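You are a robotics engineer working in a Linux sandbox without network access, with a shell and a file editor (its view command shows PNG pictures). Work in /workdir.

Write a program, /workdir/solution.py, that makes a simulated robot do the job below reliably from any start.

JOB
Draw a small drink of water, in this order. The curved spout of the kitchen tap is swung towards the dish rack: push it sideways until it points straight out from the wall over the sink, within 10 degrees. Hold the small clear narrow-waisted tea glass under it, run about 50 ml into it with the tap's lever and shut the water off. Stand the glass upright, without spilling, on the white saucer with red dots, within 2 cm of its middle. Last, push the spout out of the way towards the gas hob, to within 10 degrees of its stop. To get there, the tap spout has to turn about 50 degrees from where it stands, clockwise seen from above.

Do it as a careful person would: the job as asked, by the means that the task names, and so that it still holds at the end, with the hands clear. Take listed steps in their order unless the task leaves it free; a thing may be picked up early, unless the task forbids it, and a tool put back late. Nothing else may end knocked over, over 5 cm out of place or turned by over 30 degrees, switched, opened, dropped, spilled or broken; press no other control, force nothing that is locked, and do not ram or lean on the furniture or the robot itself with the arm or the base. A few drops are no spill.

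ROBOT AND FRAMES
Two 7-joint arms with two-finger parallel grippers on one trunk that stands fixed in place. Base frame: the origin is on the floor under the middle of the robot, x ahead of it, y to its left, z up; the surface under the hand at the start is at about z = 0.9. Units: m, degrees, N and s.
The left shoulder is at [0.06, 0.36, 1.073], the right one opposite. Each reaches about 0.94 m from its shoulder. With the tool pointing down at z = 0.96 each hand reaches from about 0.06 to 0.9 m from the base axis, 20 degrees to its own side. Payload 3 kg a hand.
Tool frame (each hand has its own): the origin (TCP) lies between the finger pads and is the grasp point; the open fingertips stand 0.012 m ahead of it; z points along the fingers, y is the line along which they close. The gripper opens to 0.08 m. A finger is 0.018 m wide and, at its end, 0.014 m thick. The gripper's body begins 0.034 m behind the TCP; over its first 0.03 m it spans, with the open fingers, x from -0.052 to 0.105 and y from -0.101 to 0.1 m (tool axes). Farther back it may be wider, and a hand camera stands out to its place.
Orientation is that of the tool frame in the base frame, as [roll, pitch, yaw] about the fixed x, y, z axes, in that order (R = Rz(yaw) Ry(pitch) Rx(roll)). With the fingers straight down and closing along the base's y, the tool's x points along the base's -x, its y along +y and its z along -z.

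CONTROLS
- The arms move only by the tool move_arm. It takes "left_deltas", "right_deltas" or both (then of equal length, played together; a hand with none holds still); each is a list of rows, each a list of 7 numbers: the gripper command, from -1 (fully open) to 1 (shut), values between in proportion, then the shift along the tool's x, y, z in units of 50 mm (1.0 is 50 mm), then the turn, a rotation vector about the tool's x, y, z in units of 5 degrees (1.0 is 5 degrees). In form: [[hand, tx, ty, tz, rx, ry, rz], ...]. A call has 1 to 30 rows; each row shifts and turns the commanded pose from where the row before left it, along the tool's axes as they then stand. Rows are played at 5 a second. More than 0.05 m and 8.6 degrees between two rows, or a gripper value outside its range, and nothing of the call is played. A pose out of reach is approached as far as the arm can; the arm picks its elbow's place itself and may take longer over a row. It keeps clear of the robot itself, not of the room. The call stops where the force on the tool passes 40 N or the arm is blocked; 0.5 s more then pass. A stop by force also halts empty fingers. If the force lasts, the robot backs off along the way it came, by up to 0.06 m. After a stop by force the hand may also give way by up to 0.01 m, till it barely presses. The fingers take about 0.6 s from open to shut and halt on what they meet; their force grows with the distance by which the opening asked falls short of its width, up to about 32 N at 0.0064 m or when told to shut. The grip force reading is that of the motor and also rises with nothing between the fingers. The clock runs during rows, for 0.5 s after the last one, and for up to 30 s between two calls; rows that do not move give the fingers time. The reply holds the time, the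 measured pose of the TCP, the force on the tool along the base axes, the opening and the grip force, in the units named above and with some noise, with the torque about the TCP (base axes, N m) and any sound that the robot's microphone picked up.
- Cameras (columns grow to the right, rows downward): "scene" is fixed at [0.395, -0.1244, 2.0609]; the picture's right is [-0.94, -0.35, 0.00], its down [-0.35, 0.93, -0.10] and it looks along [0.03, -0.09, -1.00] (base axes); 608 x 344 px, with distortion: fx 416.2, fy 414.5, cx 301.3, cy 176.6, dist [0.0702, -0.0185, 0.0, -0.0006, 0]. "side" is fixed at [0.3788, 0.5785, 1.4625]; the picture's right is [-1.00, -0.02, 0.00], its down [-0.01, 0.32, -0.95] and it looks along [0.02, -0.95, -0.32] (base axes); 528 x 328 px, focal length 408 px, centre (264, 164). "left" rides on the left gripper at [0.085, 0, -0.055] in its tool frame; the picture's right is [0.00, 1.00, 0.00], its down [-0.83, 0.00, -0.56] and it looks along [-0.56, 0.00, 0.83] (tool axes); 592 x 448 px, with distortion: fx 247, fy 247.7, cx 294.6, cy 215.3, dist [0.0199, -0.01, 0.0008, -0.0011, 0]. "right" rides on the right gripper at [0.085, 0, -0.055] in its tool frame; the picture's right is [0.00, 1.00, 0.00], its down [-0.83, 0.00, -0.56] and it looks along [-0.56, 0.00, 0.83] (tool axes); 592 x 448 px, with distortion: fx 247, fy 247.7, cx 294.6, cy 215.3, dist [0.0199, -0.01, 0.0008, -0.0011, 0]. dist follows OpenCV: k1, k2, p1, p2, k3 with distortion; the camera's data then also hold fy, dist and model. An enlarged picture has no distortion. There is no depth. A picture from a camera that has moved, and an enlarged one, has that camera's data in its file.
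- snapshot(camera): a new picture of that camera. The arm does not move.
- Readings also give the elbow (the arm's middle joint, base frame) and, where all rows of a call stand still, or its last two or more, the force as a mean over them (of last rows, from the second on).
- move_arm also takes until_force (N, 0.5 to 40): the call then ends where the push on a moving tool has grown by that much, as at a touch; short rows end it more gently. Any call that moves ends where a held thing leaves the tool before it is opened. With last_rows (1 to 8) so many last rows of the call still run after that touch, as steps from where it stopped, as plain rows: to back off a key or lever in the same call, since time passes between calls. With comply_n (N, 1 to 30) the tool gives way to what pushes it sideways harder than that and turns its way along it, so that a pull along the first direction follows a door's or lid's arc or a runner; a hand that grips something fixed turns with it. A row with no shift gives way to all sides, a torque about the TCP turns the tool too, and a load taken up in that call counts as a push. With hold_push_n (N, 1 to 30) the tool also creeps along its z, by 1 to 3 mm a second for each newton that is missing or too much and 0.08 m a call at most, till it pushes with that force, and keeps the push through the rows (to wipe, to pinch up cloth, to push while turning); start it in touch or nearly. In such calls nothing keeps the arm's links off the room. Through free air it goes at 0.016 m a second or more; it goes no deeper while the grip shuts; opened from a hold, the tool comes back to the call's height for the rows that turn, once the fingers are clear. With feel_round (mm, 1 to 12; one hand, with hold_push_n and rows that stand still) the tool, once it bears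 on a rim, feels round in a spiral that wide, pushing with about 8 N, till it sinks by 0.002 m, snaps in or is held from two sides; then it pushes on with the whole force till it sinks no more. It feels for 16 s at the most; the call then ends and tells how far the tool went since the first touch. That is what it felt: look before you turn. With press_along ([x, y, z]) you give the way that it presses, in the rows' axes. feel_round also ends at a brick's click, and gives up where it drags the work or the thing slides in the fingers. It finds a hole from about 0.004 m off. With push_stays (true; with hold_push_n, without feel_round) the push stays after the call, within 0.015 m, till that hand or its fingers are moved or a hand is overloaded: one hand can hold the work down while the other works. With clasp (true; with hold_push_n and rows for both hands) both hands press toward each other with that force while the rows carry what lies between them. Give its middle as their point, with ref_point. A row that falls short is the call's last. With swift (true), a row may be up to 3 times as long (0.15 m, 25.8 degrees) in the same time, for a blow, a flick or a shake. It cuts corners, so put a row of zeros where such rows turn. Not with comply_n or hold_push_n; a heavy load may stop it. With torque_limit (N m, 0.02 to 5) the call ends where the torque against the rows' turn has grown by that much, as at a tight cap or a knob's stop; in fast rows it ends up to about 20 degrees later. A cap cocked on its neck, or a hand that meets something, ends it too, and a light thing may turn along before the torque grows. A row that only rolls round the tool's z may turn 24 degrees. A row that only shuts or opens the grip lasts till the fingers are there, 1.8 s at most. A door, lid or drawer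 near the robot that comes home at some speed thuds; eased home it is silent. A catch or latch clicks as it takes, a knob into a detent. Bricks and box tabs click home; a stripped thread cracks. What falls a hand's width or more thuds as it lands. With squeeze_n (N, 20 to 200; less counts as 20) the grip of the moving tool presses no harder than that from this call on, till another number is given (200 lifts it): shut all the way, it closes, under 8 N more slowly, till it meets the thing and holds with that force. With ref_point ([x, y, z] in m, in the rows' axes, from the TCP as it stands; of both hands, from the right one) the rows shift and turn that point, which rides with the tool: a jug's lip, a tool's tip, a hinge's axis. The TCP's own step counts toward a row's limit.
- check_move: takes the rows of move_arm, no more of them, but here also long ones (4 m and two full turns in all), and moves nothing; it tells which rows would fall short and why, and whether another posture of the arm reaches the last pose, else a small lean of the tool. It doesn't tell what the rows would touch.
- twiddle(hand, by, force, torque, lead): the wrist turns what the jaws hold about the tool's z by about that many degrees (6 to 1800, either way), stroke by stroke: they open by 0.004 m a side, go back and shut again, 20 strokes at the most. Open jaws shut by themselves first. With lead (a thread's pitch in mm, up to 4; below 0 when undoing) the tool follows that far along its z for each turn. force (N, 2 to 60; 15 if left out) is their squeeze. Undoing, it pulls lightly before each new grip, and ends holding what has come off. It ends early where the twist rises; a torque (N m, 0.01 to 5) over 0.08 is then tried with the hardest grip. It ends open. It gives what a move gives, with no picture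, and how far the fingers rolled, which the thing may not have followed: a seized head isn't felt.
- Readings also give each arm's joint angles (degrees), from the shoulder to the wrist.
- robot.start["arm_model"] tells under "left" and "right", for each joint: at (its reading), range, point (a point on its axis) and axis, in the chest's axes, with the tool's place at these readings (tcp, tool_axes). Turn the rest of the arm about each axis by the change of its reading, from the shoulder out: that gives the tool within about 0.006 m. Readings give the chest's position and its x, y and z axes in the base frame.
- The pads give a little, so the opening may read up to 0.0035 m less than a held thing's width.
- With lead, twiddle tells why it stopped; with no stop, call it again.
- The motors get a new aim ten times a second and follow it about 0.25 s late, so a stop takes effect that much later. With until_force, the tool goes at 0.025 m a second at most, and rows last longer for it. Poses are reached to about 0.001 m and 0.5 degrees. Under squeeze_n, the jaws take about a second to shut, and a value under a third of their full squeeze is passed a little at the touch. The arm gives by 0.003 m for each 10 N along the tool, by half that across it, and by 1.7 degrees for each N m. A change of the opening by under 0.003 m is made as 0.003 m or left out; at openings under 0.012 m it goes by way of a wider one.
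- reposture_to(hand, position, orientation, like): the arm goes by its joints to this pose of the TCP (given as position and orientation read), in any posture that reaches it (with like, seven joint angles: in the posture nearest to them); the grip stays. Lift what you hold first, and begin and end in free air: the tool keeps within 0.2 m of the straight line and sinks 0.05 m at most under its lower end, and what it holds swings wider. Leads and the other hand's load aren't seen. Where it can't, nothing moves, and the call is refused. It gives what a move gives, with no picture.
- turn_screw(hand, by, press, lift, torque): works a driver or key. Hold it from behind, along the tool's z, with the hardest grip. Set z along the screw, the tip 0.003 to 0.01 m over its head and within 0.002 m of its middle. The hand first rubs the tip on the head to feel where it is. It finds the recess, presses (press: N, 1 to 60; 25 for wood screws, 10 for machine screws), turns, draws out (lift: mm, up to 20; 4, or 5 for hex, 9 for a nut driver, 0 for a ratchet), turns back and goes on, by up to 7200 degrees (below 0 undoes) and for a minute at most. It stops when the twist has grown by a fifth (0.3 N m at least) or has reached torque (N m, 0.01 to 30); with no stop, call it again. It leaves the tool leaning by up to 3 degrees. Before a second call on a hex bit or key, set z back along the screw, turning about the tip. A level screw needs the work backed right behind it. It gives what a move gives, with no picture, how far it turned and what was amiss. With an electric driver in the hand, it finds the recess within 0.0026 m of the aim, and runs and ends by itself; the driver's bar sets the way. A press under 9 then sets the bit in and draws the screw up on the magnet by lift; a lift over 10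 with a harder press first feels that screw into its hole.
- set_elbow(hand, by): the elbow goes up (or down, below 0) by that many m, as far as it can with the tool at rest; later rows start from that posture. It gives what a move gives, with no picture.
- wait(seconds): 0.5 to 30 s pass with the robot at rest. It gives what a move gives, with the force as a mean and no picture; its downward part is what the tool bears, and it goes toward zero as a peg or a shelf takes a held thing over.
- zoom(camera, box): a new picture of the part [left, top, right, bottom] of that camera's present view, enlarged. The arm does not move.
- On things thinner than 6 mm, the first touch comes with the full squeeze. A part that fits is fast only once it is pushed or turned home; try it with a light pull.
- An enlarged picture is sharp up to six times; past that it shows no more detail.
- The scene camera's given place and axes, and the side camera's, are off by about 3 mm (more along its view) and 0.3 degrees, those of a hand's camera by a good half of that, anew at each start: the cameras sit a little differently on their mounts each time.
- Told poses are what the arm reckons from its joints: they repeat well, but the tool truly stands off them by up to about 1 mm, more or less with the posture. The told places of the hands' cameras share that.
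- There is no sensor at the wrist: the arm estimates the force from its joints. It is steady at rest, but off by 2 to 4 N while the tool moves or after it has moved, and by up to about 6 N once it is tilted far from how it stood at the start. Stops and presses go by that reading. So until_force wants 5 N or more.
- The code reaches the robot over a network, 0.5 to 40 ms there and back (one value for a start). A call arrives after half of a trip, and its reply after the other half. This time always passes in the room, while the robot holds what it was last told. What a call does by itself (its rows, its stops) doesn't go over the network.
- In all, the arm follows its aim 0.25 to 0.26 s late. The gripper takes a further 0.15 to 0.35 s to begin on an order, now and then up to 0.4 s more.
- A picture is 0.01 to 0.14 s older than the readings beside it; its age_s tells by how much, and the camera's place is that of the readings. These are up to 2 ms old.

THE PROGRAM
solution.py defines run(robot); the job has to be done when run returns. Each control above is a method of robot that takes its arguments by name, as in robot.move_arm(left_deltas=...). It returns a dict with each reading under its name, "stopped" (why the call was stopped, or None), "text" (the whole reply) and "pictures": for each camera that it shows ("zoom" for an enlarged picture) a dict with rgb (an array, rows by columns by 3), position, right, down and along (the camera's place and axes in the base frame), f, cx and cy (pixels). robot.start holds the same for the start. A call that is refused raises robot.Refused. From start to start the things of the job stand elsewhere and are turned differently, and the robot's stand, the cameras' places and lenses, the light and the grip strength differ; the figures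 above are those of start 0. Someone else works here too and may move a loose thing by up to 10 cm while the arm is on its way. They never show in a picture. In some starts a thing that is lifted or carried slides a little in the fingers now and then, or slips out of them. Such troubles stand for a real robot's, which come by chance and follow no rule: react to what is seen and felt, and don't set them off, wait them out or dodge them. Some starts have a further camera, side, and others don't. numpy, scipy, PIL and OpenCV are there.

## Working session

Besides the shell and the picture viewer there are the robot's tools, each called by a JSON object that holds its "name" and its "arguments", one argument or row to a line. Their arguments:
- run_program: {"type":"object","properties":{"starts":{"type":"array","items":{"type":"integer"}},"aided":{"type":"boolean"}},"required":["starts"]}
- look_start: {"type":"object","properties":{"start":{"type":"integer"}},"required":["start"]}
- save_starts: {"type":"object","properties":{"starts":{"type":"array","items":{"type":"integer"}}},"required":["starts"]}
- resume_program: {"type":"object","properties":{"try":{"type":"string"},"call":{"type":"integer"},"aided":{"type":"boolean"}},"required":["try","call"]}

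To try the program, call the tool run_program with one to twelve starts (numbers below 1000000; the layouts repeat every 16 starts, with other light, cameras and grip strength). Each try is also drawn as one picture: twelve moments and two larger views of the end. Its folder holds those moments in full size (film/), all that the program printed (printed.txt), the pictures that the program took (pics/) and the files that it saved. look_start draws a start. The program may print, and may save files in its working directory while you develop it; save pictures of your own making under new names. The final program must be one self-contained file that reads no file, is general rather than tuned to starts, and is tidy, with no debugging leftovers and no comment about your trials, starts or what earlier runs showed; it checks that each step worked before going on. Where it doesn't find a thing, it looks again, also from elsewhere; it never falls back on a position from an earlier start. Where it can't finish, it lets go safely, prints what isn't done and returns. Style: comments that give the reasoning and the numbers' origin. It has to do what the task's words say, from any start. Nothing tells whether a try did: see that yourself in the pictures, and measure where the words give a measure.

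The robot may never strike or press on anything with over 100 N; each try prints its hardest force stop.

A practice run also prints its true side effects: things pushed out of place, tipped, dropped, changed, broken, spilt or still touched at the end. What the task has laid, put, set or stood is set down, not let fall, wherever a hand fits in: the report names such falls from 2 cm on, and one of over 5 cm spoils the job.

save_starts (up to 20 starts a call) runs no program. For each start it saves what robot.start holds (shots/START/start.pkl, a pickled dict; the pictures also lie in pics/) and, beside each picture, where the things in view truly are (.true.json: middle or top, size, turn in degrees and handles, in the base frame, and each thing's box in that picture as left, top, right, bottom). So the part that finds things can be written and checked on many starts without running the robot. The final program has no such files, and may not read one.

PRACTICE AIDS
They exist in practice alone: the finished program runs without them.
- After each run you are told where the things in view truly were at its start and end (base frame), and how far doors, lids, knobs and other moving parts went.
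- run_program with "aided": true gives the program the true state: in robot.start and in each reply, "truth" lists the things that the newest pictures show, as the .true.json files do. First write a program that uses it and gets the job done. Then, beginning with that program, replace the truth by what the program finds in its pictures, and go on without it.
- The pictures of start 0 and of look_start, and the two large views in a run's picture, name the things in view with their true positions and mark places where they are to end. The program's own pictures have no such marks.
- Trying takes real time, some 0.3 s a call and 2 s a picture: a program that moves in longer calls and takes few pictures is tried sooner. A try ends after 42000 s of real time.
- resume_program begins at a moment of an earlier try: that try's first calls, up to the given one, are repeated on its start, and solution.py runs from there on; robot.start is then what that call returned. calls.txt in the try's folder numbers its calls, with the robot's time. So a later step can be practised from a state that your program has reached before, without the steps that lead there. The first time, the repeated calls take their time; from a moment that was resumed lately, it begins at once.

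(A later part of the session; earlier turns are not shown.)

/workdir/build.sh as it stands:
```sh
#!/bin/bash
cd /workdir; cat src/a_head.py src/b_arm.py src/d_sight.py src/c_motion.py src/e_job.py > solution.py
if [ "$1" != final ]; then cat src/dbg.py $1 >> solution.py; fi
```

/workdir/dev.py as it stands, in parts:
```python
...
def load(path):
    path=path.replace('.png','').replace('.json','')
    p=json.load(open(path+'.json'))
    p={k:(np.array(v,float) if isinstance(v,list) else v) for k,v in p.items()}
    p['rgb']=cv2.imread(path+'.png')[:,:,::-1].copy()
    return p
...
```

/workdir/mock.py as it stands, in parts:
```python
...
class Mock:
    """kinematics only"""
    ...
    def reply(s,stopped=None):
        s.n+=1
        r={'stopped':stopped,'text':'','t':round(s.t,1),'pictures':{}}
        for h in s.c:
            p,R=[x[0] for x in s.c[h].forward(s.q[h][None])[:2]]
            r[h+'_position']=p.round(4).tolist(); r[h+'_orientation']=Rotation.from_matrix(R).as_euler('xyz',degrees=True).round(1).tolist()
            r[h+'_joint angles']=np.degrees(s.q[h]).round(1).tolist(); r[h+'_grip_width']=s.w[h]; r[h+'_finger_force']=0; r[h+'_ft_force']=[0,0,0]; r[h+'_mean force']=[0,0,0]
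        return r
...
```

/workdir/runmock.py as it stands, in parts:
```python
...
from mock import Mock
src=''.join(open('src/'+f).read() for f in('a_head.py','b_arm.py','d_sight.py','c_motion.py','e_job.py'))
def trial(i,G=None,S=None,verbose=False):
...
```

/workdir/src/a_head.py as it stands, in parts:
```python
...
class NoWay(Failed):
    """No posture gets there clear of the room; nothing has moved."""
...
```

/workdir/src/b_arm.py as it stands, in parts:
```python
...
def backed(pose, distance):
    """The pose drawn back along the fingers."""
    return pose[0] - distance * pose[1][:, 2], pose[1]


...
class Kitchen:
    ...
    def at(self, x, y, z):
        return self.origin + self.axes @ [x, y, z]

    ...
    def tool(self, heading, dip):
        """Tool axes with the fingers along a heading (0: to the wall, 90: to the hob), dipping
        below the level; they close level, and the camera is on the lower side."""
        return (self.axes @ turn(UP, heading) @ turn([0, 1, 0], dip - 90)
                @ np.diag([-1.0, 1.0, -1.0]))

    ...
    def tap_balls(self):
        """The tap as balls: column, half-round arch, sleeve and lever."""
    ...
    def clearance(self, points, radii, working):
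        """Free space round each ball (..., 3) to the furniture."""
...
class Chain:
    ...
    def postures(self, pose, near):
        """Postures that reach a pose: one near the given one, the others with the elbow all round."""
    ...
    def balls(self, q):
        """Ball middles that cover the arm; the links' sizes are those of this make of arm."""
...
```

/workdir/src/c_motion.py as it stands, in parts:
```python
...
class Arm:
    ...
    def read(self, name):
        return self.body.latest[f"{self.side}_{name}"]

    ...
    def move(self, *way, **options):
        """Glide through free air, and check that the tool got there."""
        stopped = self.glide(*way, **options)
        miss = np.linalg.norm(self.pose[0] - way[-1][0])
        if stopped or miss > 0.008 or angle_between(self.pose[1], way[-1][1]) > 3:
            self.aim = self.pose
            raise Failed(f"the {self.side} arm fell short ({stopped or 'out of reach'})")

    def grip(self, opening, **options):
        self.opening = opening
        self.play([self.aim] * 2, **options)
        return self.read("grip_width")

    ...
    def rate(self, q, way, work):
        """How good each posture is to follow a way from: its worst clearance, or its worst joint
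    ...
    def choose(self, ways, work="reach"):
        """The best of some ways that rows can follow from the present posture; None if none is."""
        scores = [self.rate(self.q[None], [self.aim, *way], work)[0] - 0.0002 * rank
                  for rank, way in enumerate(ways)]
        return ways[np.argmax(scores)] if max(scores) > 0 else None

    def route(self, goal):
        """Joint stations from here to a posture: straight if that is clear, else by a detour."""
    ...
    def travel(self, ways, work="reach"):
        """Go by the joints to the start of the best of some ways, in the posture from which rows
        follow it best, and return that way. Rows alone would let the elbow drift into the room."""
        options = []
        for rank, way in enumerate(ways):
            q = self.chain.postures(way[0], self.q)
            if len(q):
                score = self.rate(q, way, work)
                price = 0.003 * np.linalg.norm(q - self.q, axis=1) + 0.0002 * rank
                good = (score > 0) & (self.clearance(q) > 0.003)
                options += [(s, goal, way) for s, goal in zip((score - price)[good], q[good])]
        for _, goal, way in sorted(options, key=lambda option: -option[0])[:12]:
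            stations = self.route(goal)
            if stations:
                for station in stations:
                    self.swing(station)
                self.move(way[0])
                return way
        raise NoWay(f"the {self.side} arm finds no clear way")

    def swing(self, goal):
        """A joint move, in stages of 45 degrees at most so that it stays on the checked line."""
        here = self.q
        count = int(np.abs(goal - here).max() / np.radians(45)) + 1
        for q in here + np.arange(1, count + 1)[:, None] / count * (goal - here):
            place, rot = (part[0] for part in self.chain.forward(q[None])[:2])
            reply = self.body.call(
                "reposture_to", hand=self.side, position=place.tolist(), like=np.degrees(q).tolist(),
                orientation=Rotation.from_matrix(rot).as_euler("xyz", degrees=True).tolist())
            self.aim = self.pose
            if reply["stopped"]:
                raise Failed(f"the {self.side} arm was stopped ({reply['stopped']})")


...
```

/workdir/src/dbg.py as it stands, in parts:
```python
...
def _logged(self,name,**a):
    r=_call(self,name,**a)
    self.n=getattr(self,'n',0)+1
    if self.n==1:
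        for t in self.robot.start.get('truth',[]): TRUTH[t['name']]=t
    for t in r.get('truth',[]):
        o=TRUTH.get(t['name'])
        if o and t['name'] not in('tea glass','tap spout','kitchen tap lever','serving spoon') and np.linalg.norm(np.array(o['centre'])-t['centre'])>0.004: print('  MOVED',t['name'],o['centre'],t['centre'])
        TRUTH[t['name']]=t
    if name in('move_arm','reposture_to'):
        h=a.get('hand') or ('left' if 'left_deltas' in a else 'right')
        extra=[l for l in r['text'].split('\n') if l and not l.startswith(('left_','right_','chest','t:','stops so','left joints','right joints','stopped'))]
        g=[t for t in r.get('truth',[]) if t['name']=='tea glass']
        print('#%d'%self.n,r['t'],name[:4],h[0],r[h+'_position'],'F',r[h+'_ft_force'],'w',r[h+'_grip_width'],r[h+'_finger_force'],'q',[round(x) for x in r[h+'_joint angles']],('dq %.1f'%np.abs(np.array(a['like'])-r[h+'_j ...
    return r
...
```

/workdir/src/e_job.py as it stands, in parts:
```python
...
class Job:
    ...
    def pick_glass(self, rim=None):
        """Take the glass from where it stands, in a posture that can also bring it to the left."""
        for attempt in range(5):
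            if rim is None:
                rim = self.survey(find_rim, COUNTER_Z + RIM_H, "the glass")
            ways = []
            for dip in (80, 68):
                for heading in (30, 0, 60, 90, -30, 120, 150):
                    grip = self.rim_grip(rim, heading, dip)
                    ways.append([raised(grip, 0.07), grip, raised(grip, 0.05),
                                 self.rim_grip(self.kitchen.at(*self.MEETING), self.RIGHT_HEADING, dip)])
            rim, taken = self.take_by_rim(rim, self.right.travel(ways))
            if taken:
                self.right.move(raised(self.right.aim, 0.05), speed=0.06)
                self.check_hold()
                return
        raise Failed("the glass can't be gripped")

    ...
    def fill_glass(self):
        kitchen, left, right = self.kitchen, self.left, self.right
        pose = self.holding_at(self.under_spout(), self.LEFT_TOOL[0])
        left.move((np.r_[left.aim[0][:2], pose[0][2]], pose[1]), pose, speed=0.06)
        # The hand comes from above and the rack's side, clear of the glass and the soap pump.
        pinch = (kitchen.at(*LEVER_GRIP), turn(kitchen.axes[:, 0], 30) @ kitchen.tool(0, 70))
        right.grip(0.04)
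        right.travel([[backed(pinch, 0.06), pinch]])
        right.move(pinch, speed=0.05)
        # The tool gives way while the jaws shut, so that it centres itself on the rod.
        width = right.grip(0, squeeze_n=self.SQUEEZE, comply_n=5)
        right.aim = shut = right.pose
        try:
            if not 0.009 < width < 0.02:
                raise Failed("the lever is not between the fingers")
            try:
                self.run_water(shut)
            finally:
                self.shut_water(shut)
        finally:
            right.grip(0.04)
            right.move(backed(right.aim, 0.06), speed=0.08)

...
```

```bash
cd /workdir && cat > t20.py <<'EOF'
import numpy as np
from mock import Mock
src=''.join(open('src/'+f).read() for f in('a_head.py','b_arm.py','d_sight.py','c_motion.py','e_job.py'))
ns={}; exec(src,ns); m=Mock(0,ns); th=m.th
T=np.array(th['tap spout']['pivot'][:2])
m.q['left']=np.radians([15,23,19,119,101,60,-144]); m.q['right']=np.radians([-93,8,109,139,43,20,-18])
j=ns['Job'](m); j.kitchen=j.body.kitchen=k=ns['Kitchen'](T,0); k.spout_angle=0
j.body.latest=m.reply(); r=j.right; r.aim=r.pose
print(r.pose[0], r.clearance(r.q[None]))
for q in ([-93,8,109,139,43,20,-18],[-64,-10,78,135,64,35,-30],[-47,17,67,136,36,10,-14]):
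    q=np.radians(q)[None]; c=r.chain; b=c.balls(q); part=slice(0,c.MOVING)
    A=k.clearance(b[:,part],c.RADII[part],False); B=ns['gaps'](b[:,part],c.RADII[part],j.left.chain.balls(j.left.q[None])[0],c.RADII); C=ns['gaps'](b[:,part],c.RADII[part],*k.tap_balls())
    print([ (round(X.min(),3),X.argmin()) for X in (A,B,C)])
for h in (0,20,-20):
    pose=(k.at(-0.45,-0.4,1.19),k.tool(h,90))
    q=r.chain.postures(pose,r.q); s=r.rate(q,[pose],'reach')
    print(len(q),s.round(3))
    for g in q[np.argsort(-s)[:4]]:
        print(np.degrees(g).round(), r.route(g) is not None, r.clearance(r.q+np.linspace(0,1,16)[:,None]*(g-r.q)).round(3))
EOF
python3 t20.py
```

```text
[ 0.5922 -0.206   1.0143] [0.02952819]
[(np.float64(0.03), np.int64(14)), (np.float64(0.056), np.int64(2)), (np.float64(0.036), np.int64(12))]
[(np.float64(0.041), np.int64(14)), (np.float64(0.053), np.int64(2)), (np.float64(0.028), np.int64(12))]
[(np.float64(0.031), np.int64(16)), (np.float64(0.027), np.int64(2)), (np.float64(0.015), np.int64(8))]
41 [-1.     0.021  0.034  0.034  0.034  0.034  0.026  0.016  0.034  0.006
  0.027  0.028  0.034  0.027  0.034  0.035  0.035  0.033 -1.     0.034
  0.011  0.018  0.027  0.034  0.034  0.034  0.034  0.034  0.034 -1.
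  0.021  0.035  0.033  0.034  0.034  0.034  0.023 -1.     0.034  0.033
  0.035]
[ 13. -71. -26. 146. -25. 101.  -1.] False [ 0.03   0.    -0.017 -0.018 -0.01  -0.013  0.008  0.042  0.012 -0.022
  0.002  0.038  0.073  0.105  0.116  0.111]
[-83. -70.  25. 146.  23. 100. -70.] False [ 0.03  -0.009 -0.024 -0.026 -0.028 -0.028 -0.027 -0.03  -0.007  0.019
  0.045  0.03   0.033  0.036  0.058  0.066]
[  7. -68. -23. 147. -22.  99.  -6.] False [ 0.03  -0.001 -0.018 -0.024 -0.014 -0.013  0.002  0.034  0.021 -0.015
 -0.009  0.027  0.063  0.097  0.117  0.114]
[-77. -67.  22. 147.  20.  98. -65.] False [ 0.03  -0.007 -0.024 -0.025 -0.025 -0.028 -0.028 -0.032 -0.012  0.013
  0.04   0.026  0.035  0.041  0.065  0.074]
45 [-1.     0.027  0.034  0.034  0.034  0.034  0.019  0.034  0.005  0.016
  0.022  0.034  0.024  0.028  0.034  0.011  0.034  0.035  0.034  0.03
  0.034  0.033  0.007  0.025  0.02   0.035  0.034  0.034  0.034  0.034
  0.034  0.018  0.035  0.022  0.033  0.034  0.013  0.034  0.034  0.034
  0.035  0.029  0.034  0.033  0.034]
[-85. -70.  25. 146.  24. 101. -91.] False [ 0.03  -0.01  -0.024 -0.025 -0.028 -0.028 -0.029 -0.029 -0.006  0.021
  0.045  0.031  0.033  0.035  0.057  0.065]
[-83. -69.  24. 147.  23. 100. -89.] False [ 0.03  -0.009 -0.024 -0.025 -0.027 -0.028 -0.028 -0.03  -0.007  0.019
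  0.045  0.03   0.034  0.037  0.059  0.067]
[  8. -69. -24. 147. -22. 100. -25.] False [ 0.03  -0.002 -0.019 -0.023 -0.012 -0.013  0.004  0.036  0.019 -0.017
 -0.007  0.029  0.065  0.098  0.117  0.113]
[  6. -68. -23. 147. -21.  99. -27.] False [ 0.03  -0.003 -0.019 -0.024 -0.014 -0.013  0.002  0.033  0.023 -0.013
 -0.01   0.026  0.062  0.096  0.117  0.114]
42 [-1.     0.012  0.034  0.034  0.034  0.028  0.004  0.034 -1.     0.022
  0.034  0.034  0.035  0.034  0.035  0.033  0.006  0.016  0.011  0.033
  0.034 -1.     0.034  0.034  0.035  0.012  0.024  0.034  0.034  0.021
  0.027  0.034  0.032  0.034  0.034  0.034  0.016  0.007  0.034  0.034
  0.035  0.034]
[ 14. -71. -26. 146. -25. 102.  20.] False [ 0.03   0.003 -0.016 -0.017 -0.008 -0.013  0.01   0.045  0.009 -0.023
  0.005  0.041  0.076  0.107  0.115  0.11 ]
[-84. -70.  25. 146.  24. 101. -50.] False [ 0.03  -0.009 -0.024 -0.027 -0.028 -0.028 -0.028 -0.03  -0.006  0.02
  0.045  0.031  0.033  0.036  0.058  0.066]
[  8. -69. -24. 147. -22. 100.  15.] False [ 0.03   0.001 -0.017 -0.023 -0.012 -0.013  0.004  0.036  0.019 -0.017
 -0.007  0.029  0.065  0.098  0.117  0.113]
[-77. -67.  22. 147.  21.  98. -45.] False [ 0.03  -0.007 -0.024 -0.026 -0.025 -0.028 -0.024 -0.032 -0.011  0.014
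  0.042  0.026  0.035  0.041  0.065  0.074]
```

```bash
cd /workdir && python3 - <<'EOF'
import re
p='src/c_motion.py'; s=open(p).read()
old=s[s.index("        for _, goal, way in sorted(options"):s.index("    def swing(self")]
new='''        options.sort(key=lambda option: -option[0])
        for attempt in range(3):
            for _, goal, way in options[:8]:
                stations = self.route(goal)
                if stations:
                    for station in stations:
                        self.swing(station)
                    self.move(way[0])
                    return way
            if not (options and self.draw_back()):
                break
        raise NoWay(f"the {self.side} arm finds no clear way")

    def draw_back(self):
        """Joint moves swing the hand wide, so from a tight place rows first take it up and away
        from the wall. Returns whether there was room for that."""
        (place, rot), axes = self.aim, self.body.kitchen.axes
        way = self.choose([[(place + axes @ shift, rot)] for shift in (
            (-0.1, 0, 0.07), (-0.1, -0.05, 0.07), (-0.1, 0.05, 0.07), (-0.1, 0, 0), (0, 0, 0.07))])
        if way:
            self.move(*way)
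        return bool(way)

'''
s=s.replace(old,new); open(p,'w').write(s)
p='src/e_job.py'; s=open(p).read()
s=s.replace('''            right.grip(0.04)
            right.move(backed(right.aim, 0.06), speed=0.08)

    def lever_pose''','''            right.grip(0.04)
            right.move(backed(right.aim, 0.06), speed=0.08)
        right.draw_back()

    def lever_pose''')
open(p,'w').write(s)
p='src/dbg.py'; s=open(p).read()
s=s.replace("t['name'] not in('tea glass','tap spout','kitchen tap lever','serving spoon')","t['name'] not in('tea glass','tap spout','kitchen tap lever','serving spoon','yoghurt tub')")
open(p,'w').write(s)
EOF
python3 - <<'EOF'
import json,glob
th={}
for f in glob.glob('/workdir/shots/0/pics/*.true.json'):
    for t in json.load(open(f))['things']: th.setdefault(t['name'],set()).add(tuple(t['centre']))
for k,v in th.items(): print(k,v)
EOF
./build.sh; OMP_NUM_THREADS=1 python3 runmock.py 0 1 2 3
```

```text
tap spout {(0.638, -0.173, 1.117)}
tea glass {(0.407, -0.568, 0.943)}
tea saucer {(0.288, -0.326, 0.908)}
glass wall cupboard door {(0.478, -0.321, 1.754)}
serving spoon {(0.53, -0.521, 1.005)}
silk posy in foam {(0.69, 0.16, 1.026)}
lace pot {(0.69, 0.158, 0.963)}
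0 None None ok  cpu 6.9 t 125 calls 75 l0:25 r3:33 r0:34 r1:32 l0:13 r0:25 r0:34 r9:14 l0:24 r4:34
1 None None ok  cpu 6.9 t 141 calls 84 l0:24 r3:33 r2:35 r13:16 l0:13 r0:25 r0:35 r4:28 l0:24 r4:33
2 None None ok  cpu 6.5 t 128 calls 78 l0:25 r3:33 r0:34 r12:33 l0:13 r0:25 r0:34 r9:32 l0:24 r4:34
3 None None ok  cpu 6.7 t 128 calls 78 l1:34 r4:34 r0:36 r3:33 l0:13 r0:25 r0:36 r5:34 l1:34 r4:34
```

{"name": "run_program", "arguments": {
  "starts": [0,1,2],
  "aided": true
}}

```text
start 0: the program crashed; ended at 152 s after 117 calls; force stops 0; side effects: tea glass is still touched; tap spout is still touched; picture: runs/016_start0/film.png
truly, at the start (base frame, m): tap spout middle [0.638, -0.173, 1.117], turned to 50.0 degrees (shut -35.0, open 50.0); tea glass middle [0.407, -0.568, 0.943], turned 173.0 degrees; tea saucer middle [0.288, -0.326, 0.908], turned -161.0 degrees; glass wall cupboard door middle [0.478, -0.321, 1.754], turned to 0.0 degrees (shut 0.0, open 92.0); serving spoon middle [0.53, -0.521, 1.005], turned 119.0 degrees; silk posy in foam middle [0.69, 0.16, 1.026], turned -90.0 degrees; lace pot middle [0.69, 0.158, 0.963], turned -90.0 degrees
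truly, at the end (base frame, m): tap spout middle [0.604, -0.101, 1.117], turned to 0.9 degrees (shut -35.0, open 50.0); tea glass middle [0.412, -0.153, 0.997], turned -103.0 degrees; tea saucer middle [0.288, -0.326, 0.908], turned -161.0 degrees; kitchen tap lever middle [0.644, -0.17, 0.967], turned to -0.0 degrees (shut 0.0, open 48.0); jar of pepper paste middle [0.58, -0.4, 0.95], turned -94.0 degrees; soap pump middle [0.7, -0.255, 1.06], slid to -0.0 (shut 0.0, open 0.014); washing-up liquid dispenser middle [0.715, -0.255, 0.968], turned -90.0 degrees; sink caddy middle [0.715, -0.3, 0.927], turned -90.0 degrees; dish sponge middle [0.715, -0.345, 0.921]; serving spoon middle [0.53, -0.521, 1.005], turned 119.0 degrees; blue dish cloth middle [0.324, 0.217, 0.916], its own corners [[0.237, 0.247, 0.901], [0.285, 0.147, 0.902], [0.404, 0.129, 0.901], [0.364, 0.329, 0.924]], 51% lying open; serving spoon middle [0.574, -0.524, 1.009], turned 34.0 degrees; cutlery cup middle [0.55, -0.535, 0.967], turned -90.0 degrees; silk posy in foam middle [0.69, 0.16, 1.026], turned -90.0 degrees; lace pot middle [0.69, 0.158, 0.963], turned -90.0 degrees; serving spoon middle [0.552, -0.556, 1.003], turned -82.0 degrees
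truly, parts that move: tap spout turns from -35 (shut) to 50 (open) degrees: 50 at the start, 0.5 to 50 on the way, 0.9 at the end; glass wall cupboard door turns from 0 (shut) to 92 (open) degrees: 0 at the start, 0 to 0 on the way, 0 at the end; back left hob knob turns from 0 (shut) to 160 (open) degrees: 0 at the start, 0 to 0 on the way, 0 at the end; front left hob knob turns from 0 (shut) to 160 (open) degrees: 0 at the start, 0 to 0 on the way, 0 at the end; front right hob knob turns from 0 (shut) to 160 (open) degrees: 0 at the start, 0 to 0 on the way, 0 at the end; back right hob knob turns from 0 (shut) to 160 (open) degrees: 0 at the start, 0 to 0 on the way, 0 at the end; kitchen tap lever turns from 0 (shut) to 48 (open) degrees: -0 at the start, -0 to 4.5 on the way, -0 at the end; soap pump slides from 0 (shut) to 14 (open) mm: -0 at the start, -0 to -0 on the way, -0 at the end
re 0.8958333333333334
#106 140.7 move r [0.4101, -0.1487, 1.0263] F [-2.2, -1.2, 0.5] w 0.0796 0.1 q [-59, -83, 64, 149, 84, 106, -112]  ([0.412, -0.153, 0.998], 1)  
   find_rim (array([ 0.4104, -0.1397,  1.0367]), 'err', array([-1.6, 13.3, -3.8])) score 0.29801494
   fit_rim None score 0.125
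#108 142.6 move r [0.41, -0.1487, 1.0854] F [-1.2, 1.6, -1.4] w 0.0796 0.0 q [-61, -81, 56, 144, 78, 110, -110]  ([0.412, -0.153, 0.998], 1)  
#109 144.3 repo r [0.4101, -0.1486, 1.0853] F [-1.7, 1.3, -0.8] w 0.0796 0.0 q [-62, -81, 56, 144, 78, 111, -110] dq 6.1 ([0.412, -0.153, 0.997], 1)  
#110 145.1 move r [0.41, -0.1487, 1.0843] F [-1.7, 1.2, -0.4] w 0.0796 0.0 q [-61, -81, 56, 144, 78, 110, -110]  ([0.412, -0.153, 0.997], 1)  
#111 146.0 move r [0.41, -0.1487, 1.0844] F [-1.5, 1.2, -0.3] w 0.0796 0.1 q [-61, -81, 56, 144, 78, 110, -110]  ([0.412, -0.153, 0.998], 1)  
   find_rim (array([ 0.4107, -0.148 ,  1.036 ]), 'err', array([-1.3,  5. , -4.5])) score 0.8189483
   fit_rim ((array([ 0.4107, -0.1482,  1.0364]), 'err', array([-1.3,  4.8, -4.1])), 'tilt 0.5', 1) score 0.8958333333333334
#113 148.0 move r [0.4106, -0.1488, 1.0568] F [-1.1, 0.8, 1.6] w 0.0796 0.0 q [-60, -82, 60, 146, 81, 109, -111]  ([0.412, -0.153, 0.998], 1)  
   find_rim (array([ 0.4105, -0.1474,  1.0364]), 'err', array([-1.5,  5.6, -4.1])) score 0.831707
   fit_rim ((array([ 0.4109, -0.1488,  1.0369]), 'err', array([-1.1,  4.2, -3.6])), 'tilt 0.6', 1) score 0.9375
#115 150.0 move r [0.4112, -0.1489, 1.0258] F [-1.7, -1.3, 0.1] w 0.0796 0.0 q [-58, -80, 64, 149, 83, 103, -112]  ([0.412, -0.153, 0.997], 1)  
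   find_rim (array([ 0.4097, -0.141 ,  1.0369]), 'err', array([-2.3, 12. , -2.6])) score 0.30088884
   fit_rim None score 0.0625
#117 151.8 move r [0.4109, -0.1491, 1.0847] F [-1.0, 0.2, 0.1] w 0.0796 0.0 q [-59, -78, 56, 144, 76, 107, -110]  ([0.412, -0.153, 0.997], 1)  
Traceback (most recent call last):
  File "solution.py", line 1027, in run
    job.pass_to_right()
    ~~~~~~~~~~~~~~~~~^^
  File "solution.py", line 1077, in g
    print('==',n); return f(self,*a,**k)
                          ~^^^^^^^^^^^^^
  File "solution.py", line 976, in pass_to_right
    raise Failed("the right hand can't take the glass back")
<run_path>.Failed: the right hand can't take the glass back

start 1: the program crashed; ended at 126 s after 95 calls; force stops 0; side effects: none; picture: runs/016_start1/film.png
truly, at the start (base frame, m): tap spout middle [0.638, -0.224, 1.117], turned to 50.0 degrees (shut -35.0, open 50.0); tea glass middle [0.172, -0.565, 0.943], turned 72.0 degrees; tea saucer middle [0.333, -0.628, 0.908], turned -53.0 degrees; glass wall cupboard door middle [0.478, -0.371, 1.754], turned to 0.0 degrees (shut 0.0, open 92.0); serving spoon middle [0.53, -0.571, 1.005], turned 119.0 degrees; corner wall cupboard door middle [0.478, -0.662, 1.754], turned to 0.0 degrees (shut 0.0, open 92.0)
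truly, at the end (base frame, m): tap spout middle [0.604, -0.152, 1.117], turned to 1.0 degrees (shut -35.0, open 50.0); tea glass middle [0.172, -0.565, 0.943], turned 72.0 degrees; tea saucer middle [0.333, -0.628, 0.908], turned -53.0 degrees; blue dish cloth middle [0.324, 0.167, 0.916], its own corners [[0.237, 0.197, 0.901], [0.285, 0.097, 0.902], [0.404, 0.079, 0.901], [0.364, 0.279, 0.924]], 51% lying open; front left hob knob middle [0.385, 0.325, 0.97], turned to 0.0 degrees (shut 0.0, open 160.0); back left hob knob middle [0.47, 0.325, 0.97], turned to 0.0 degrees (shut 0.0, open 160.0); hob spark button middle [0.305, 0.325, 0.964], slid to -0.0 (shut 0.0, open 0.003); front right hob knob middle [0.555, 0.325, 0.97], turned to 0.0 degrees (shut 0.0, open 160.0); blue patterned glass middle [0.13, -0.87, 0.963], turned -133.0 degrees; silk posy in foam middle [0.69, 0.11, 1.026], turned -90.0 degrees; serving spoon middle [0.53, -0.571, 1.005], turned 119.0 degrees; lace pot middle [0.69, 0.108, 0.963], turned -90.0 degrees; back right hob knob middle [0.64, 0.325, 0.97], turned to 0.0 degrees (shut 0.0, open 160.0); serving spoon middle [0.551, -0.606, 1.003], turned -82.0 degrees; cutlery cup middle [0.55, -0.585, 0.967], turned -90.0 degrees; steel soup pot lid middle [0.405, 0.505, 1.089], turned -90.0 degrees
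truly, parts that move: tap spout turns from -35 (shut) to 50 (open) degrees: 50 at the start, 1 to 50 on the way, 1 at the end; glass wall cupboard door turns from 0 (shut) to 92 (open) degrees: 0 at the start, 0 to 0 on the way, 0 at the end; corner wall cupboard door turns from 0 (shut) to 92 (open) degrees: 0 at the start, 0 to 0 on the way, 0 at the end; front left hob knob turns from 0 (shut) to 160 (open) degrees: 0 at the start, 0 to 0 on the way, 0 at the end; hob spark button slides from 0 (shut) to 3 (open) mm: -0 at the start, -0 to -0 on the way, -0 at the end; back left hob knob turns from 0 (shut) to 160 (open) degrees: 0 at the start, 0 to 0 on the way, 0 at the end; front right hob knob turns from 0 (shut) to 160 (open) degrees: 0 at the start, 0 to 0 on the way, 0 at the end; back right hob knob turns from 0 (shut) to 160 (open) degrees: 0 at the start, 0 to 0 on the way, 0 at the end
118, -150] dq 1.1 ([0.172, -0.565, 0.943], 0)  
#88 118.5 move r [0.1731, -0.5658, 1.0454] F [-0.3, -0.1, -2.4] w 0.0799 0.1 q [18, -83, -54, 153, -43, 118, -150]  ([0.172, -0.565, 0.943], 0)  
#89 119.4 move r [0.1724, -0.5655, 1.0451] F [-0.5, -0.5, -2.3] w 0.0799 0.0 q [18, -83, -54, 153, -43, 118, -150]  ([0.172, -0.565, 0.943], 0)  
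   find_rim (array([ 0.1721, -0.566 ,  0.986 ]), 'err', array([ 0.1, -1. ,  0.5])) score 0.8091839
   fit_rim ((array([ 0.1712, -0.5655,  0.9848]), 'err', array([-0.8, -0.5, -0.7])), 'tilt 0.7', 0) score 0.9375
  MOVED blue patterned glass [0.13, -0.87, 0.963] [0.17, -0.95, 0.963]
#91 121.8 move r [0.171, -0.5654, 1.0059] F [-0.2, 1.6, -1.7] w 0.0799 0.2 q [14, -81, -59, 158, -48, 112, -152]  ([0.172, -0.565, 0.943], 0)  
  MOVED blue patterned glass [0.17, -0.95, 0.963] [0.13, -0.87, 0.963]
  MOVED blue patterned glass [0.13, -0.87, 0.963] [0.17, -0.95, 0.963]
   find_rim (array([ 0.17  , -0.5657,  0.9848]), 'err', array([-2. , -0.7, -0.7])) score 0.81112283
   fit_rim ((array([ 0.1717, -0.5663,  0.9855]), 'err', array([-0.3, -1.3,  0. ])), 'tilt 0.2', 0) score 0.9375
  MOVED blue patterned glass [0.17, -0.95, 0.963] [0.13, -0.87, 0.963]
  MOVED blue patterned glass [0.13, -0.87, 0.963] [0.17, -0.95, 0.963]
#93 123.7 move r [0.1713, -0.5658, 0.9745] F [-1.2, 0.2, -2.2] w 0.0799 0.1 q [13, -81, -64, 160, -52, 110, -152]  ([0.172, -0.565, 0.943], 0)  
  MOVED blue patterned glass [0.17, -0.95, 0.963] [0.13, -0.87, 0.963]
  MOVED blue patterned glass [0.13, -0.87, 0.963] [0.17, -0.95, 0.963]
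   find_rim (array([ 0.1705, -0.5655,  0.9855]), 'err', array([-1.5, -0.5,  0. ])) score 0.4472298
   fit_rim None score 0.041666666666666664
  MOVED blue patterned glass [0.17, -0.95, 0.963] [0.13, -0.87, 0.963]
#95 125.7 move r [0.1714, -0.5658, 1.0456] F [0.4, -1.0, -0.6] w 0.0799 0.1 q [15, -80, -53, 154, -42, 116, -152]  ([0.172, -0.565, 0.943], 0)  
Traceback (most recent call last):
  File "solution.py", line 1024, in run
    job.pick_glass()
    ~~~~~~~~~~~~~~^^
  File "solution.py", line 1077, in g
    print('==',n); return f(self,*a,**k)
                          ~^^^^^^^^^^^^^
  File "solution.py", line 853, in pick_glass
    raise Failed("the glass can't be gripped")
<run_path>.Failed: the glass can't be gripped

start 2: the program crashed; ended at 117 s after 88 calls; force stops 0; side effects: none; picture: runs/016_start2/film.png
truly, at the start (base frame, m): tap spout middle [0.638, -0.173, 1.117], turned to 50.0 degrees (shut -35.0, open 50.0); tea glass middle [0.343, -0.512, 0.943], turned -81.0 degrees; tea saucer middle [0.353, -0.354, 0.908], turned -112.0 degrees; glass wall cupboard door middle [0.478, -0.321, 1.754], turned to 0.0 degrees (shut 0.0, open 92.0); serving spoon middle [0.53, -0.521, 1.005], turned 119.0 degrees
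truly, at the end (base frame, m): tap spout middle [0.604, -0.101, 1.117], turned to 0.6 degrees (shut -35.0, open 50.0); tea glass middle [0.343, -0.512, 0.943], turned -81.0 degrees; tea saucer middle [0.353, -0.354, 0.908], turned -112.0 degrees; serving spoon middle [0.53, -0.521, 1.005], turned 119.0 degrees; serving spoon middle [0.552, -0.556, 1.003], turned -82.0 degrees; cutlery cup middle [0.55, -0.535, 0.967], turned -90.0 degrees; blue dish cloth middle [0.324, 0.217, 0.916], its own corners [[0.237, 0.247, 0.901], [0.285, 0.147, 0.902], [0.404, 0.129, 0.901], [0.364, 0.329, 0.924]], 51% lying open; serving spoon middle [0.574, -0.524, 1.009], turned 34.0 degrees; front left hob knob middle [0.385, 0.375, 0.97], turned to 0.0 degrees (shut 0.0, open 160.0); hob spark button middle [0.305, 0.375, 0.964], slid to -0.0 (shut 0.0, open 0.003); back left hob knob middle [0.47, 0.375, 0.97], turned to 0.0 degrees (shut 0.0, open 160.0); jar of pepper paste middle [0.58, -0.4, 0.95], turned -94.0 degrees; front right hob knob middle [0.555, 0.375, 0.97], turned to 0.0 degrees (shut 0.0, open 160.0); dish rack middle [0.61, -0.67, 0.963], turned -90.0 degrees; yoghurt tub middle [0.38, -0.852, 1.006], turned -90.0 degrees; silk posy in foam middle [0.69, 0.16, 1.026], turned -90.0 degrees
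truly, parts that move: tap spout turns from -35 (shut) to 50 (open) degrees: 50 at the start, 0.6 to 50 on the way, 0.6 at the end; glass wall cupboard door turns from 0 (shut) to 92 (open) degrees: 0 at the start, 0 to 0 on the way, 0 at the end; front left hob knob turns from 0 (shut) to 160 (open) degrees: 0 at the start, 0 to 0 on the way, 0 at the end; back left hob knob turns from 0 (shut) to 160 (open) degrees: 0 at the start, 0 to 0 on the way, 0 at the end; hob spark button slides from 0 (shut) to 3 (open) mm: -0 at the start, -0 to -0 on the way, -0 at the end; front right hob knob turns from 0 (shut) to 160 (open) degrees: 0 at the start, 0 to 0 on the way, 0 at the end; back right hob knob turns from 0 (shut) to 160 (open) degrees: 0 at the start, 0 to 0 on the way, 0 at the end; kitchen tap lever turns from 0 (shut) to 48 (open) degrees: -0 at the start, -0 to -0 on the way, -0 at the end
F [1.5, 0.1, -0.6] w 0.08 0.1 q [-83, -70, 24, 147, 24, 100, -89] dq 0.6 ([0.343, -0.512, 0.943], 0)  
#77 104.1 move r [0.2497, -0.4985, 1.1901] F [2.1, 0.4, -0.4] w 0.08 0.1 q [-83, -70, 25, 146, 23, 101, -89]  ([0.343, -0.512, 0.943], 0)  
   find_rim (array([ 0.3422, -0.5097,  0.986 ]), 'err', array([-0.8,  2.3,  0.5])) score 0.2732195
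#79 107.6 repo r [0.2976, -0.522, 1.1242] F [1.6, 0.7, 0.4] w 0.08 0.0 q [-73, -49, 27, 146, 21, 91, -128] dq 5.8 ([0.343, -0.512, 0.943], 0)  
#80 109.3 repo r [0.3426, -0.5096, 1.0455] F [-0.5, -2.0, -0.3] w 0.08 0.0 q [-69, -32, 33, 146, 23, 84, -171] dq 5.8 ([0.343, -0.512, 0.943], 0)  
#81 110.0 move r [0.3419, -0.5101, 1.0442] F [0.2, -0.8, -0.5] w 0.08 0.0 q [-69, -32, 33, 146, 23, 84, -171]  ([0.343, -0.512, 0.943], 0)  
#82 111.0 move r [0.342, -0.5101, 1.0443] F [0.2, -0.8, -0.6] w 0.08 0.1 q [-69, -32, 33, 146, 23, 84, -171]  ([0.343, -0.512, 0.943], 0)  
   find_rim (array([ 0.343 , -0.5119,  0.986 ]), 'err', array([-0. ,  0.1,  0.5])) score 0.79129326
   fit_rim ((array([ 0.3423, -0.5115,  0.985 ]), 'err', array([-0.7,  0.5, -0.5])), 'tilt 0.5', 0) score 0.9166666666666666
#84 113.3 move r [0.3421, -0.5118, 1.0057] F [1.9, -0.3, 0.8] w 0.08 0.1 q [-69, -28, 34, 150, 23, 77, -171]  ([0.343, -0.512, 0.943], 0)  
   find_rim (array([ 0.3411, -0.5107,  0.985 ]), 'err', array([-1.9,  1.3, -0.5])) score 0.81295127
   fit_rim ((array([ 0.3426, -0.512 ,  0.9857]), 'err', array([-0.4, -0. ,  0.2])), 'tilt 0.5', 0) score 0.8958333333333334
#86 115.3 move r [0.342, -0.512, 0.9747] F [1.2, 0.9, -0.7] w 0.08 0.1 q [-70, -24, 36, 152, 23, 71, -171]  ([0.343, -0.512, 0.943], 0)  
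   find_rim (array([ 0.3434, -0.5132,  0.9857]), 'err', array([ 0.4, -1.2,  0.2])) score 0.458224
   fit_rim None score 0.125
#88 117.3 move r [0.3415, -0.5122, 1.0449] F [1.3, -1.9, 0.3] w 0.08 0.1 q [-68, -31, 32, 146, 22, 84, -170]  ([0.343, -0.512, 0.943], 0)  
Traceback (most recent call last):
  File "solution.py", line 1024, in run
    job.pick_glass()
    ~~~~~~~~~~~~~~^^
  File "solution.py", line 1077, in g
    print('==',n); return f(self,*a,**k)
                          ~^^^^^^^^^^^^^
  File "solution.py", line 853, in pick_glass
    raise Failed("the glass can't be gripped")
<run_path>.Failed: the glass can't be gripped
```

```bash
cd /workdir && ls runs/016_start1/pics | tail -8; ls runs/016_start0/pics | tail -8; ls runs/016_start2/pics | tail -8; cat mont.py; cat sight.py
```

```text
102_right.json
102_right.png
109_right.json
109_right.png
112_right.json
112_right.png
114_right.json
114_right.png
128_right.json
128_right.png
134_right.json
134_right.png
136_right.json
136_right.png
138_right.json
138_right.png
095_right.json
095_right.png
101_right.json
101_right.png
104_right.json
104_right.png
106_right.json
106_right.png
import sys,cv2,numpy as np
def mont(files,cols,out,scale=1.0,labels=None):
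    ims=[cv2.imread(f) if isinstance(f,str) else f for f in files]
    ims=[cv2.resize(i,None,fx=scale,fy=scale,interpolation=cv2.INTER_AREA if scale<1 else cv2.INTER_CUBIC) for i in ims]
    h=max(i.shape[0] for i in ims); w=max(i.shape[1] for i in ims)
    rows=(len(ims)+cols-1)//cols
    M=np.zeros((rows*h,cols*w,3),np.uint8)
    for k,i in enumerate(ims):
        r,c=divmod(k,cols); M[r*h:r*h+i.shape[0],c*w:c*w+i.shape[1]]=i
        cv2.putText(M,str(labels[k] if labels else k),(c*w+3,r*h+15),0,0.5,(0,255,255),1)
    cv2.imwrite(out,M)
if __name__=='__main__':
    import os
    mont(sys.argv[4:],int(sys.argv[2]),sys.argv[1],float(sys.argv[3]),[os.path.basename(f)[:-4] for f in sys.argv[4:]])
exec(open('/workdir/src/a_head.py').read()+open('/workdir/src/b_arm.py').read()+open('/workdir/src/d_sight.py').read())
import dev,pickle,glob,json,time
def P(path): return Picture(dev.load(path))
```

```bash
cd /workdir && python3 mont.py v/m.png 3 0.9 runs/016_start1/pics/112_right.png runs/016_start1/pics/114_right.png runs/016_start2/pics/106_right.png runs/016_start0/pics/134_right.png runs/016_start0/pics/136_right.png runs/016_start0/pics/138_right.png
```

```text
(no output)
```

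View /workdir/v/m.png

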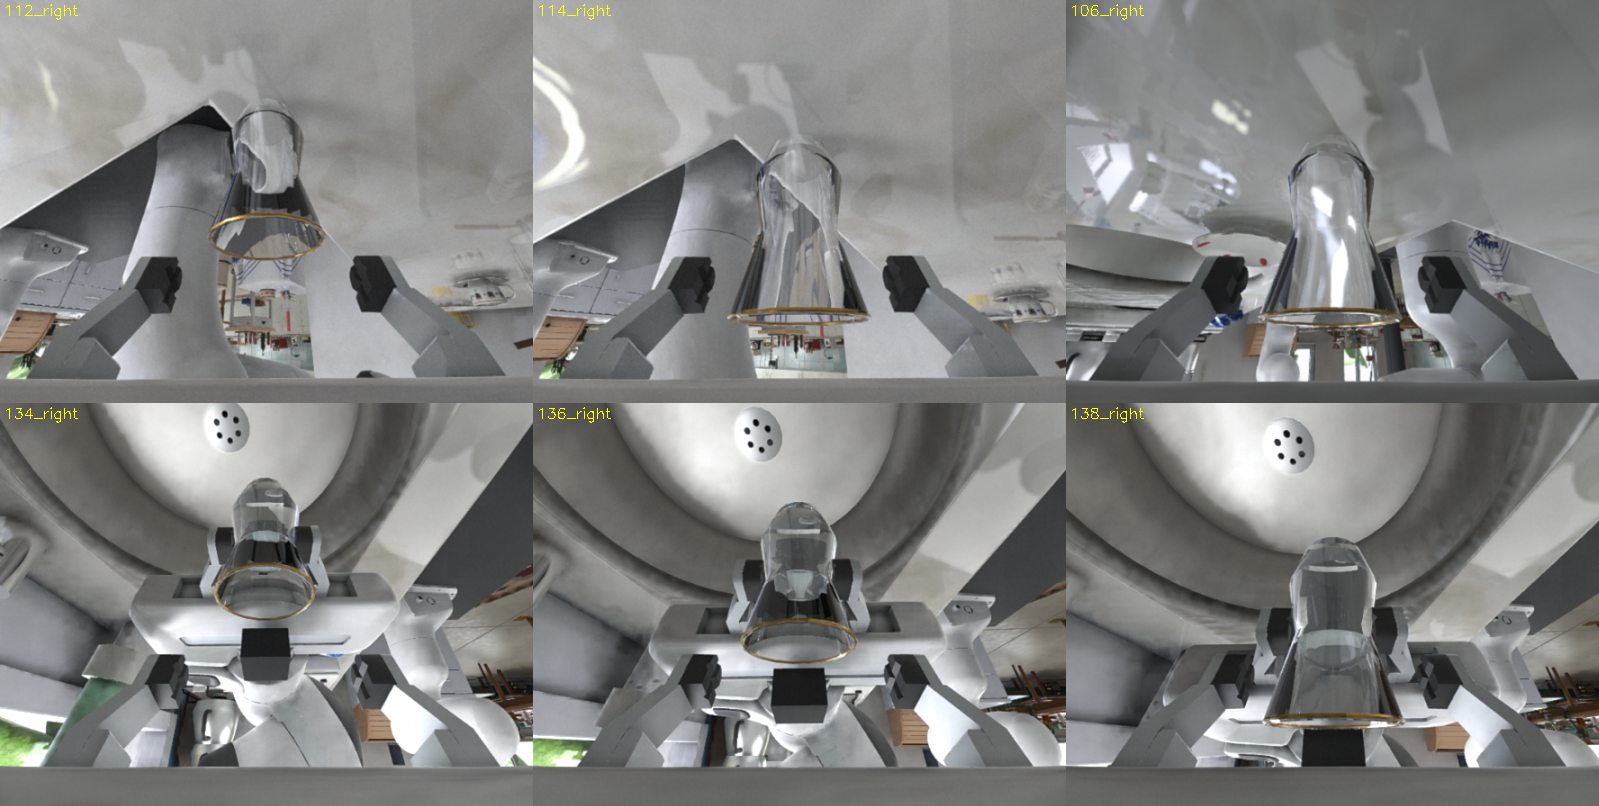

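```bash
cd /workdir && cp src/e_job.py /tmp/e_job.bak && sed -i 's/for dip in (80, 68):/for dip in (80,):/' src/e_job.py && (OMP_NUM_THREADS=1 python3 runmock.py 0 1 2 3 4 5 6 7 & OMP_NUM_THREADS=1 python3 runmock.py 8 9 10 11 12 13 14 15; wait); cp /tmp/e_job.bak src/e_job.py; cat dev.py
```

```text
8 None None ok  cpu 4.7 t 133 calls 81 l1:33 r2:34 r0:36 r3:33 l0:13 r0:25 r0:36 r4:28 l1:33 r4:34
0 None None ok  cpu 5.4 t 125 calls 75 l0:25 r3:33 r0:34 r1:32 l0:13 r0:25 r0:34 r4:6 l0:24 r4:34
9 None None ok  cpu 5.6 t 132 calls 79 l1:27 r3:32 r2:35 r4:33 l0:13 r0:25 r2:35 r0:28 l1:27 r4:33
1 None None ok  cpu 5.2 t 141 calls 84 l0:24 r3:33 r2:35 r5:7 l0:13 r0:25 r0:35 r4:28 l0:24 r4:33
2 None None ok  cpu 5.0 t 129 calls 78 l0:25 r3:33 r0:34 r5:31 l0:13 r0:25 r0:34 r4:23 l0:24 r4:34
10 None None ok  cpu 5.6 t 134 calls 80 l1:33 r2:34 r0:35 r0:33 l0:13 r0:25 r0:35 r3:30 l1:33 r4:34
3 None None ok  cpu 5.4 t 127 calls 77 l1:34 r4:34 r0:36 r3:33 l0:13 r0:25 r0:36 r0:31 l1:34 r4:34
11 None None ok  cpu 5.9 t 130 calls 78 l0:24 r3:33 r2:35 r0:22 l0:13 r0:25 r2:35 r2:29 l0:25 r4:33
4 None None ok  cpu 5.8 t 134 calls 81 l0:24 r3:33 r2:35 r5:28 l0:13 r0:25 r0:35 r4:28 l0:24 r4:33
12 None None ok  cpu 6.4 t 129 calls 77 l1:35 r4:34 r0:36 r1:35 l0:13 r0:25 r0:36 r4:31 l1:35 r4:34
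5 None None ok  cpu 6.5 t 134 calls 80 l2:33 r3:33 r0:34 r0:33 l0:13 r0:25 r0:34 r2:28 l2:33 r4:34
13 None None ok  cpu 5.7 t 128 calls 77 l1:34 r4:34 r0:36 r0:34 l0:13 r0:25 r0:36 r0:31 l1:34 r4:34
6 None None ok  cpu 5.7 t 132 calls 80 l2:33 r2:34 r0:35 r6:32 l0:13 r0:25 r0:35 r2:30 l2:33 r4:34
14 None None ok  cpu 5.6 t 128 calls 77 l2:35 r4:34 r0:36 r1:33 l0:13 r0:25 r0:36 r4:29 l1:35 r4:34
7 None None ok  cpu 4.8 t 133 calls 81 l1:33 r2:34 r0:35 r5:33 l0:13 r0:25 r0:35 r4:25 l1:33 r4:34
15 None None ok  cpu 4.9 t 138 calls 83 l0:25 r3:33 r2:35 r6:14 l0:13 r0:25 r0:35 r4:28 l0:24 r4:33
import json,cv2,numpy as np,pickle,glob
np.set_printoptions(precision=4,suppress=True,linewidth=150)
def load(path):
    path=path.replace('.png','').replace('.json','')
    p=json.load(open(path+'.json'))
    p={k:(np.array(v,float) if isinstance(v,list) else v) for k,v in p.items()}
    p['rgb']=cv2.imread(path+'.png')[:,:,::-1].copy()
    return p
def K(p): return np.array([[p['f'],0,p['cx']],[0,p.get('fy',p['f']),p['cy']],[0,0,1.]])
def Rm(p): return np.array([p['right'],p['down'],p['along']])
def ray(p,uv):
    uv=np.array(uv,float).reshape(-1,1,2)
    n=cv2.undistortPoints(uv,K(p),np.array(p.get('dist',np.zeros(5)),float)).reshape(-1,2)
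    d=np.c_[n,np.ones(len(n))]@Rm(p)
    return np.squeeze(d/np.linalg.norm(d,axis=1,keepdims=True))
def proj(p,X):
    X=(np.array(X,float).reshape(-1,3)-p['position'])@Rm(p).T
    uv,_=cv2.projectPoints(X,np.zeros(3),np.zeros(3),K(p),np.array(p.get('dist',np.zeros(5)),float))
    return np.squeeze(uv)
def tri(obs):
    A=np.zeros((3,3));b=np.zeros(3)
    for p,uv in obs:
        d=ray(p,uv);M=np.eye(3)-np.outer(d,d);A+=M;b+=M@p['position']
    X=np.linalg.solve(A,b)
    res=[np.linalg.norm(np.cross(X-p['position'],ray(p,uv)))*1000 for p,uv in obs]
    return X,np.round(res,1)
def onz(p,uv,z):
    d=ray(p,uv); return p['position']+d*((z-p['position'][2])/d[...,2])[...,None]
def truth(i):
    th={}
    for f in glob.glob(f'/workdir/shots/{i}/pics/*.true.json'):
        for t in json.load(open(f))['things']: th[t['name']]=t
    return th
def ortho(p,P,z,x0=-0.85,x1=0.1,y0=-0.95,y1=0.55,res=0.001):
    xs=np.arange(x1,x0,-res); ys=np.arange(y1,y0,-res)
    X,Y=np.meshgrid(xs,ys,indexing='ij')
    W=np.c_[X.ravel()+P[0],Y.ravel()+P[1],np.full(X.size,z)]
    c=(W-p['position'])@Rm(p).T
    x,y=c[:,0]/c[:,2],c[:,1]/c[:,2]; r2=x*x+y*y
    k1,k2,p1,p2,k3=p.get('dist',np.zeros(5))
    g=1+k1*r2+k2*r2*r2
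    u=p['cx']+p['f']*(x*g+2*p1*x*y+p2*(r2+2*x*x)); v=p['cy']+p.get('fy',p['f'])*(y*g+p1*(r2+2*y*y)+2*p2*x*y)
    bad=(c[:,2]<0.01)|(r2>3.5); u[bad]=-1
    return cv2.remap(p['rgb'],u.reshape(X.shape).astype('f4'),v.reshape(X.shape).astype('f4'),cv2.INTER_LINEAR)
```

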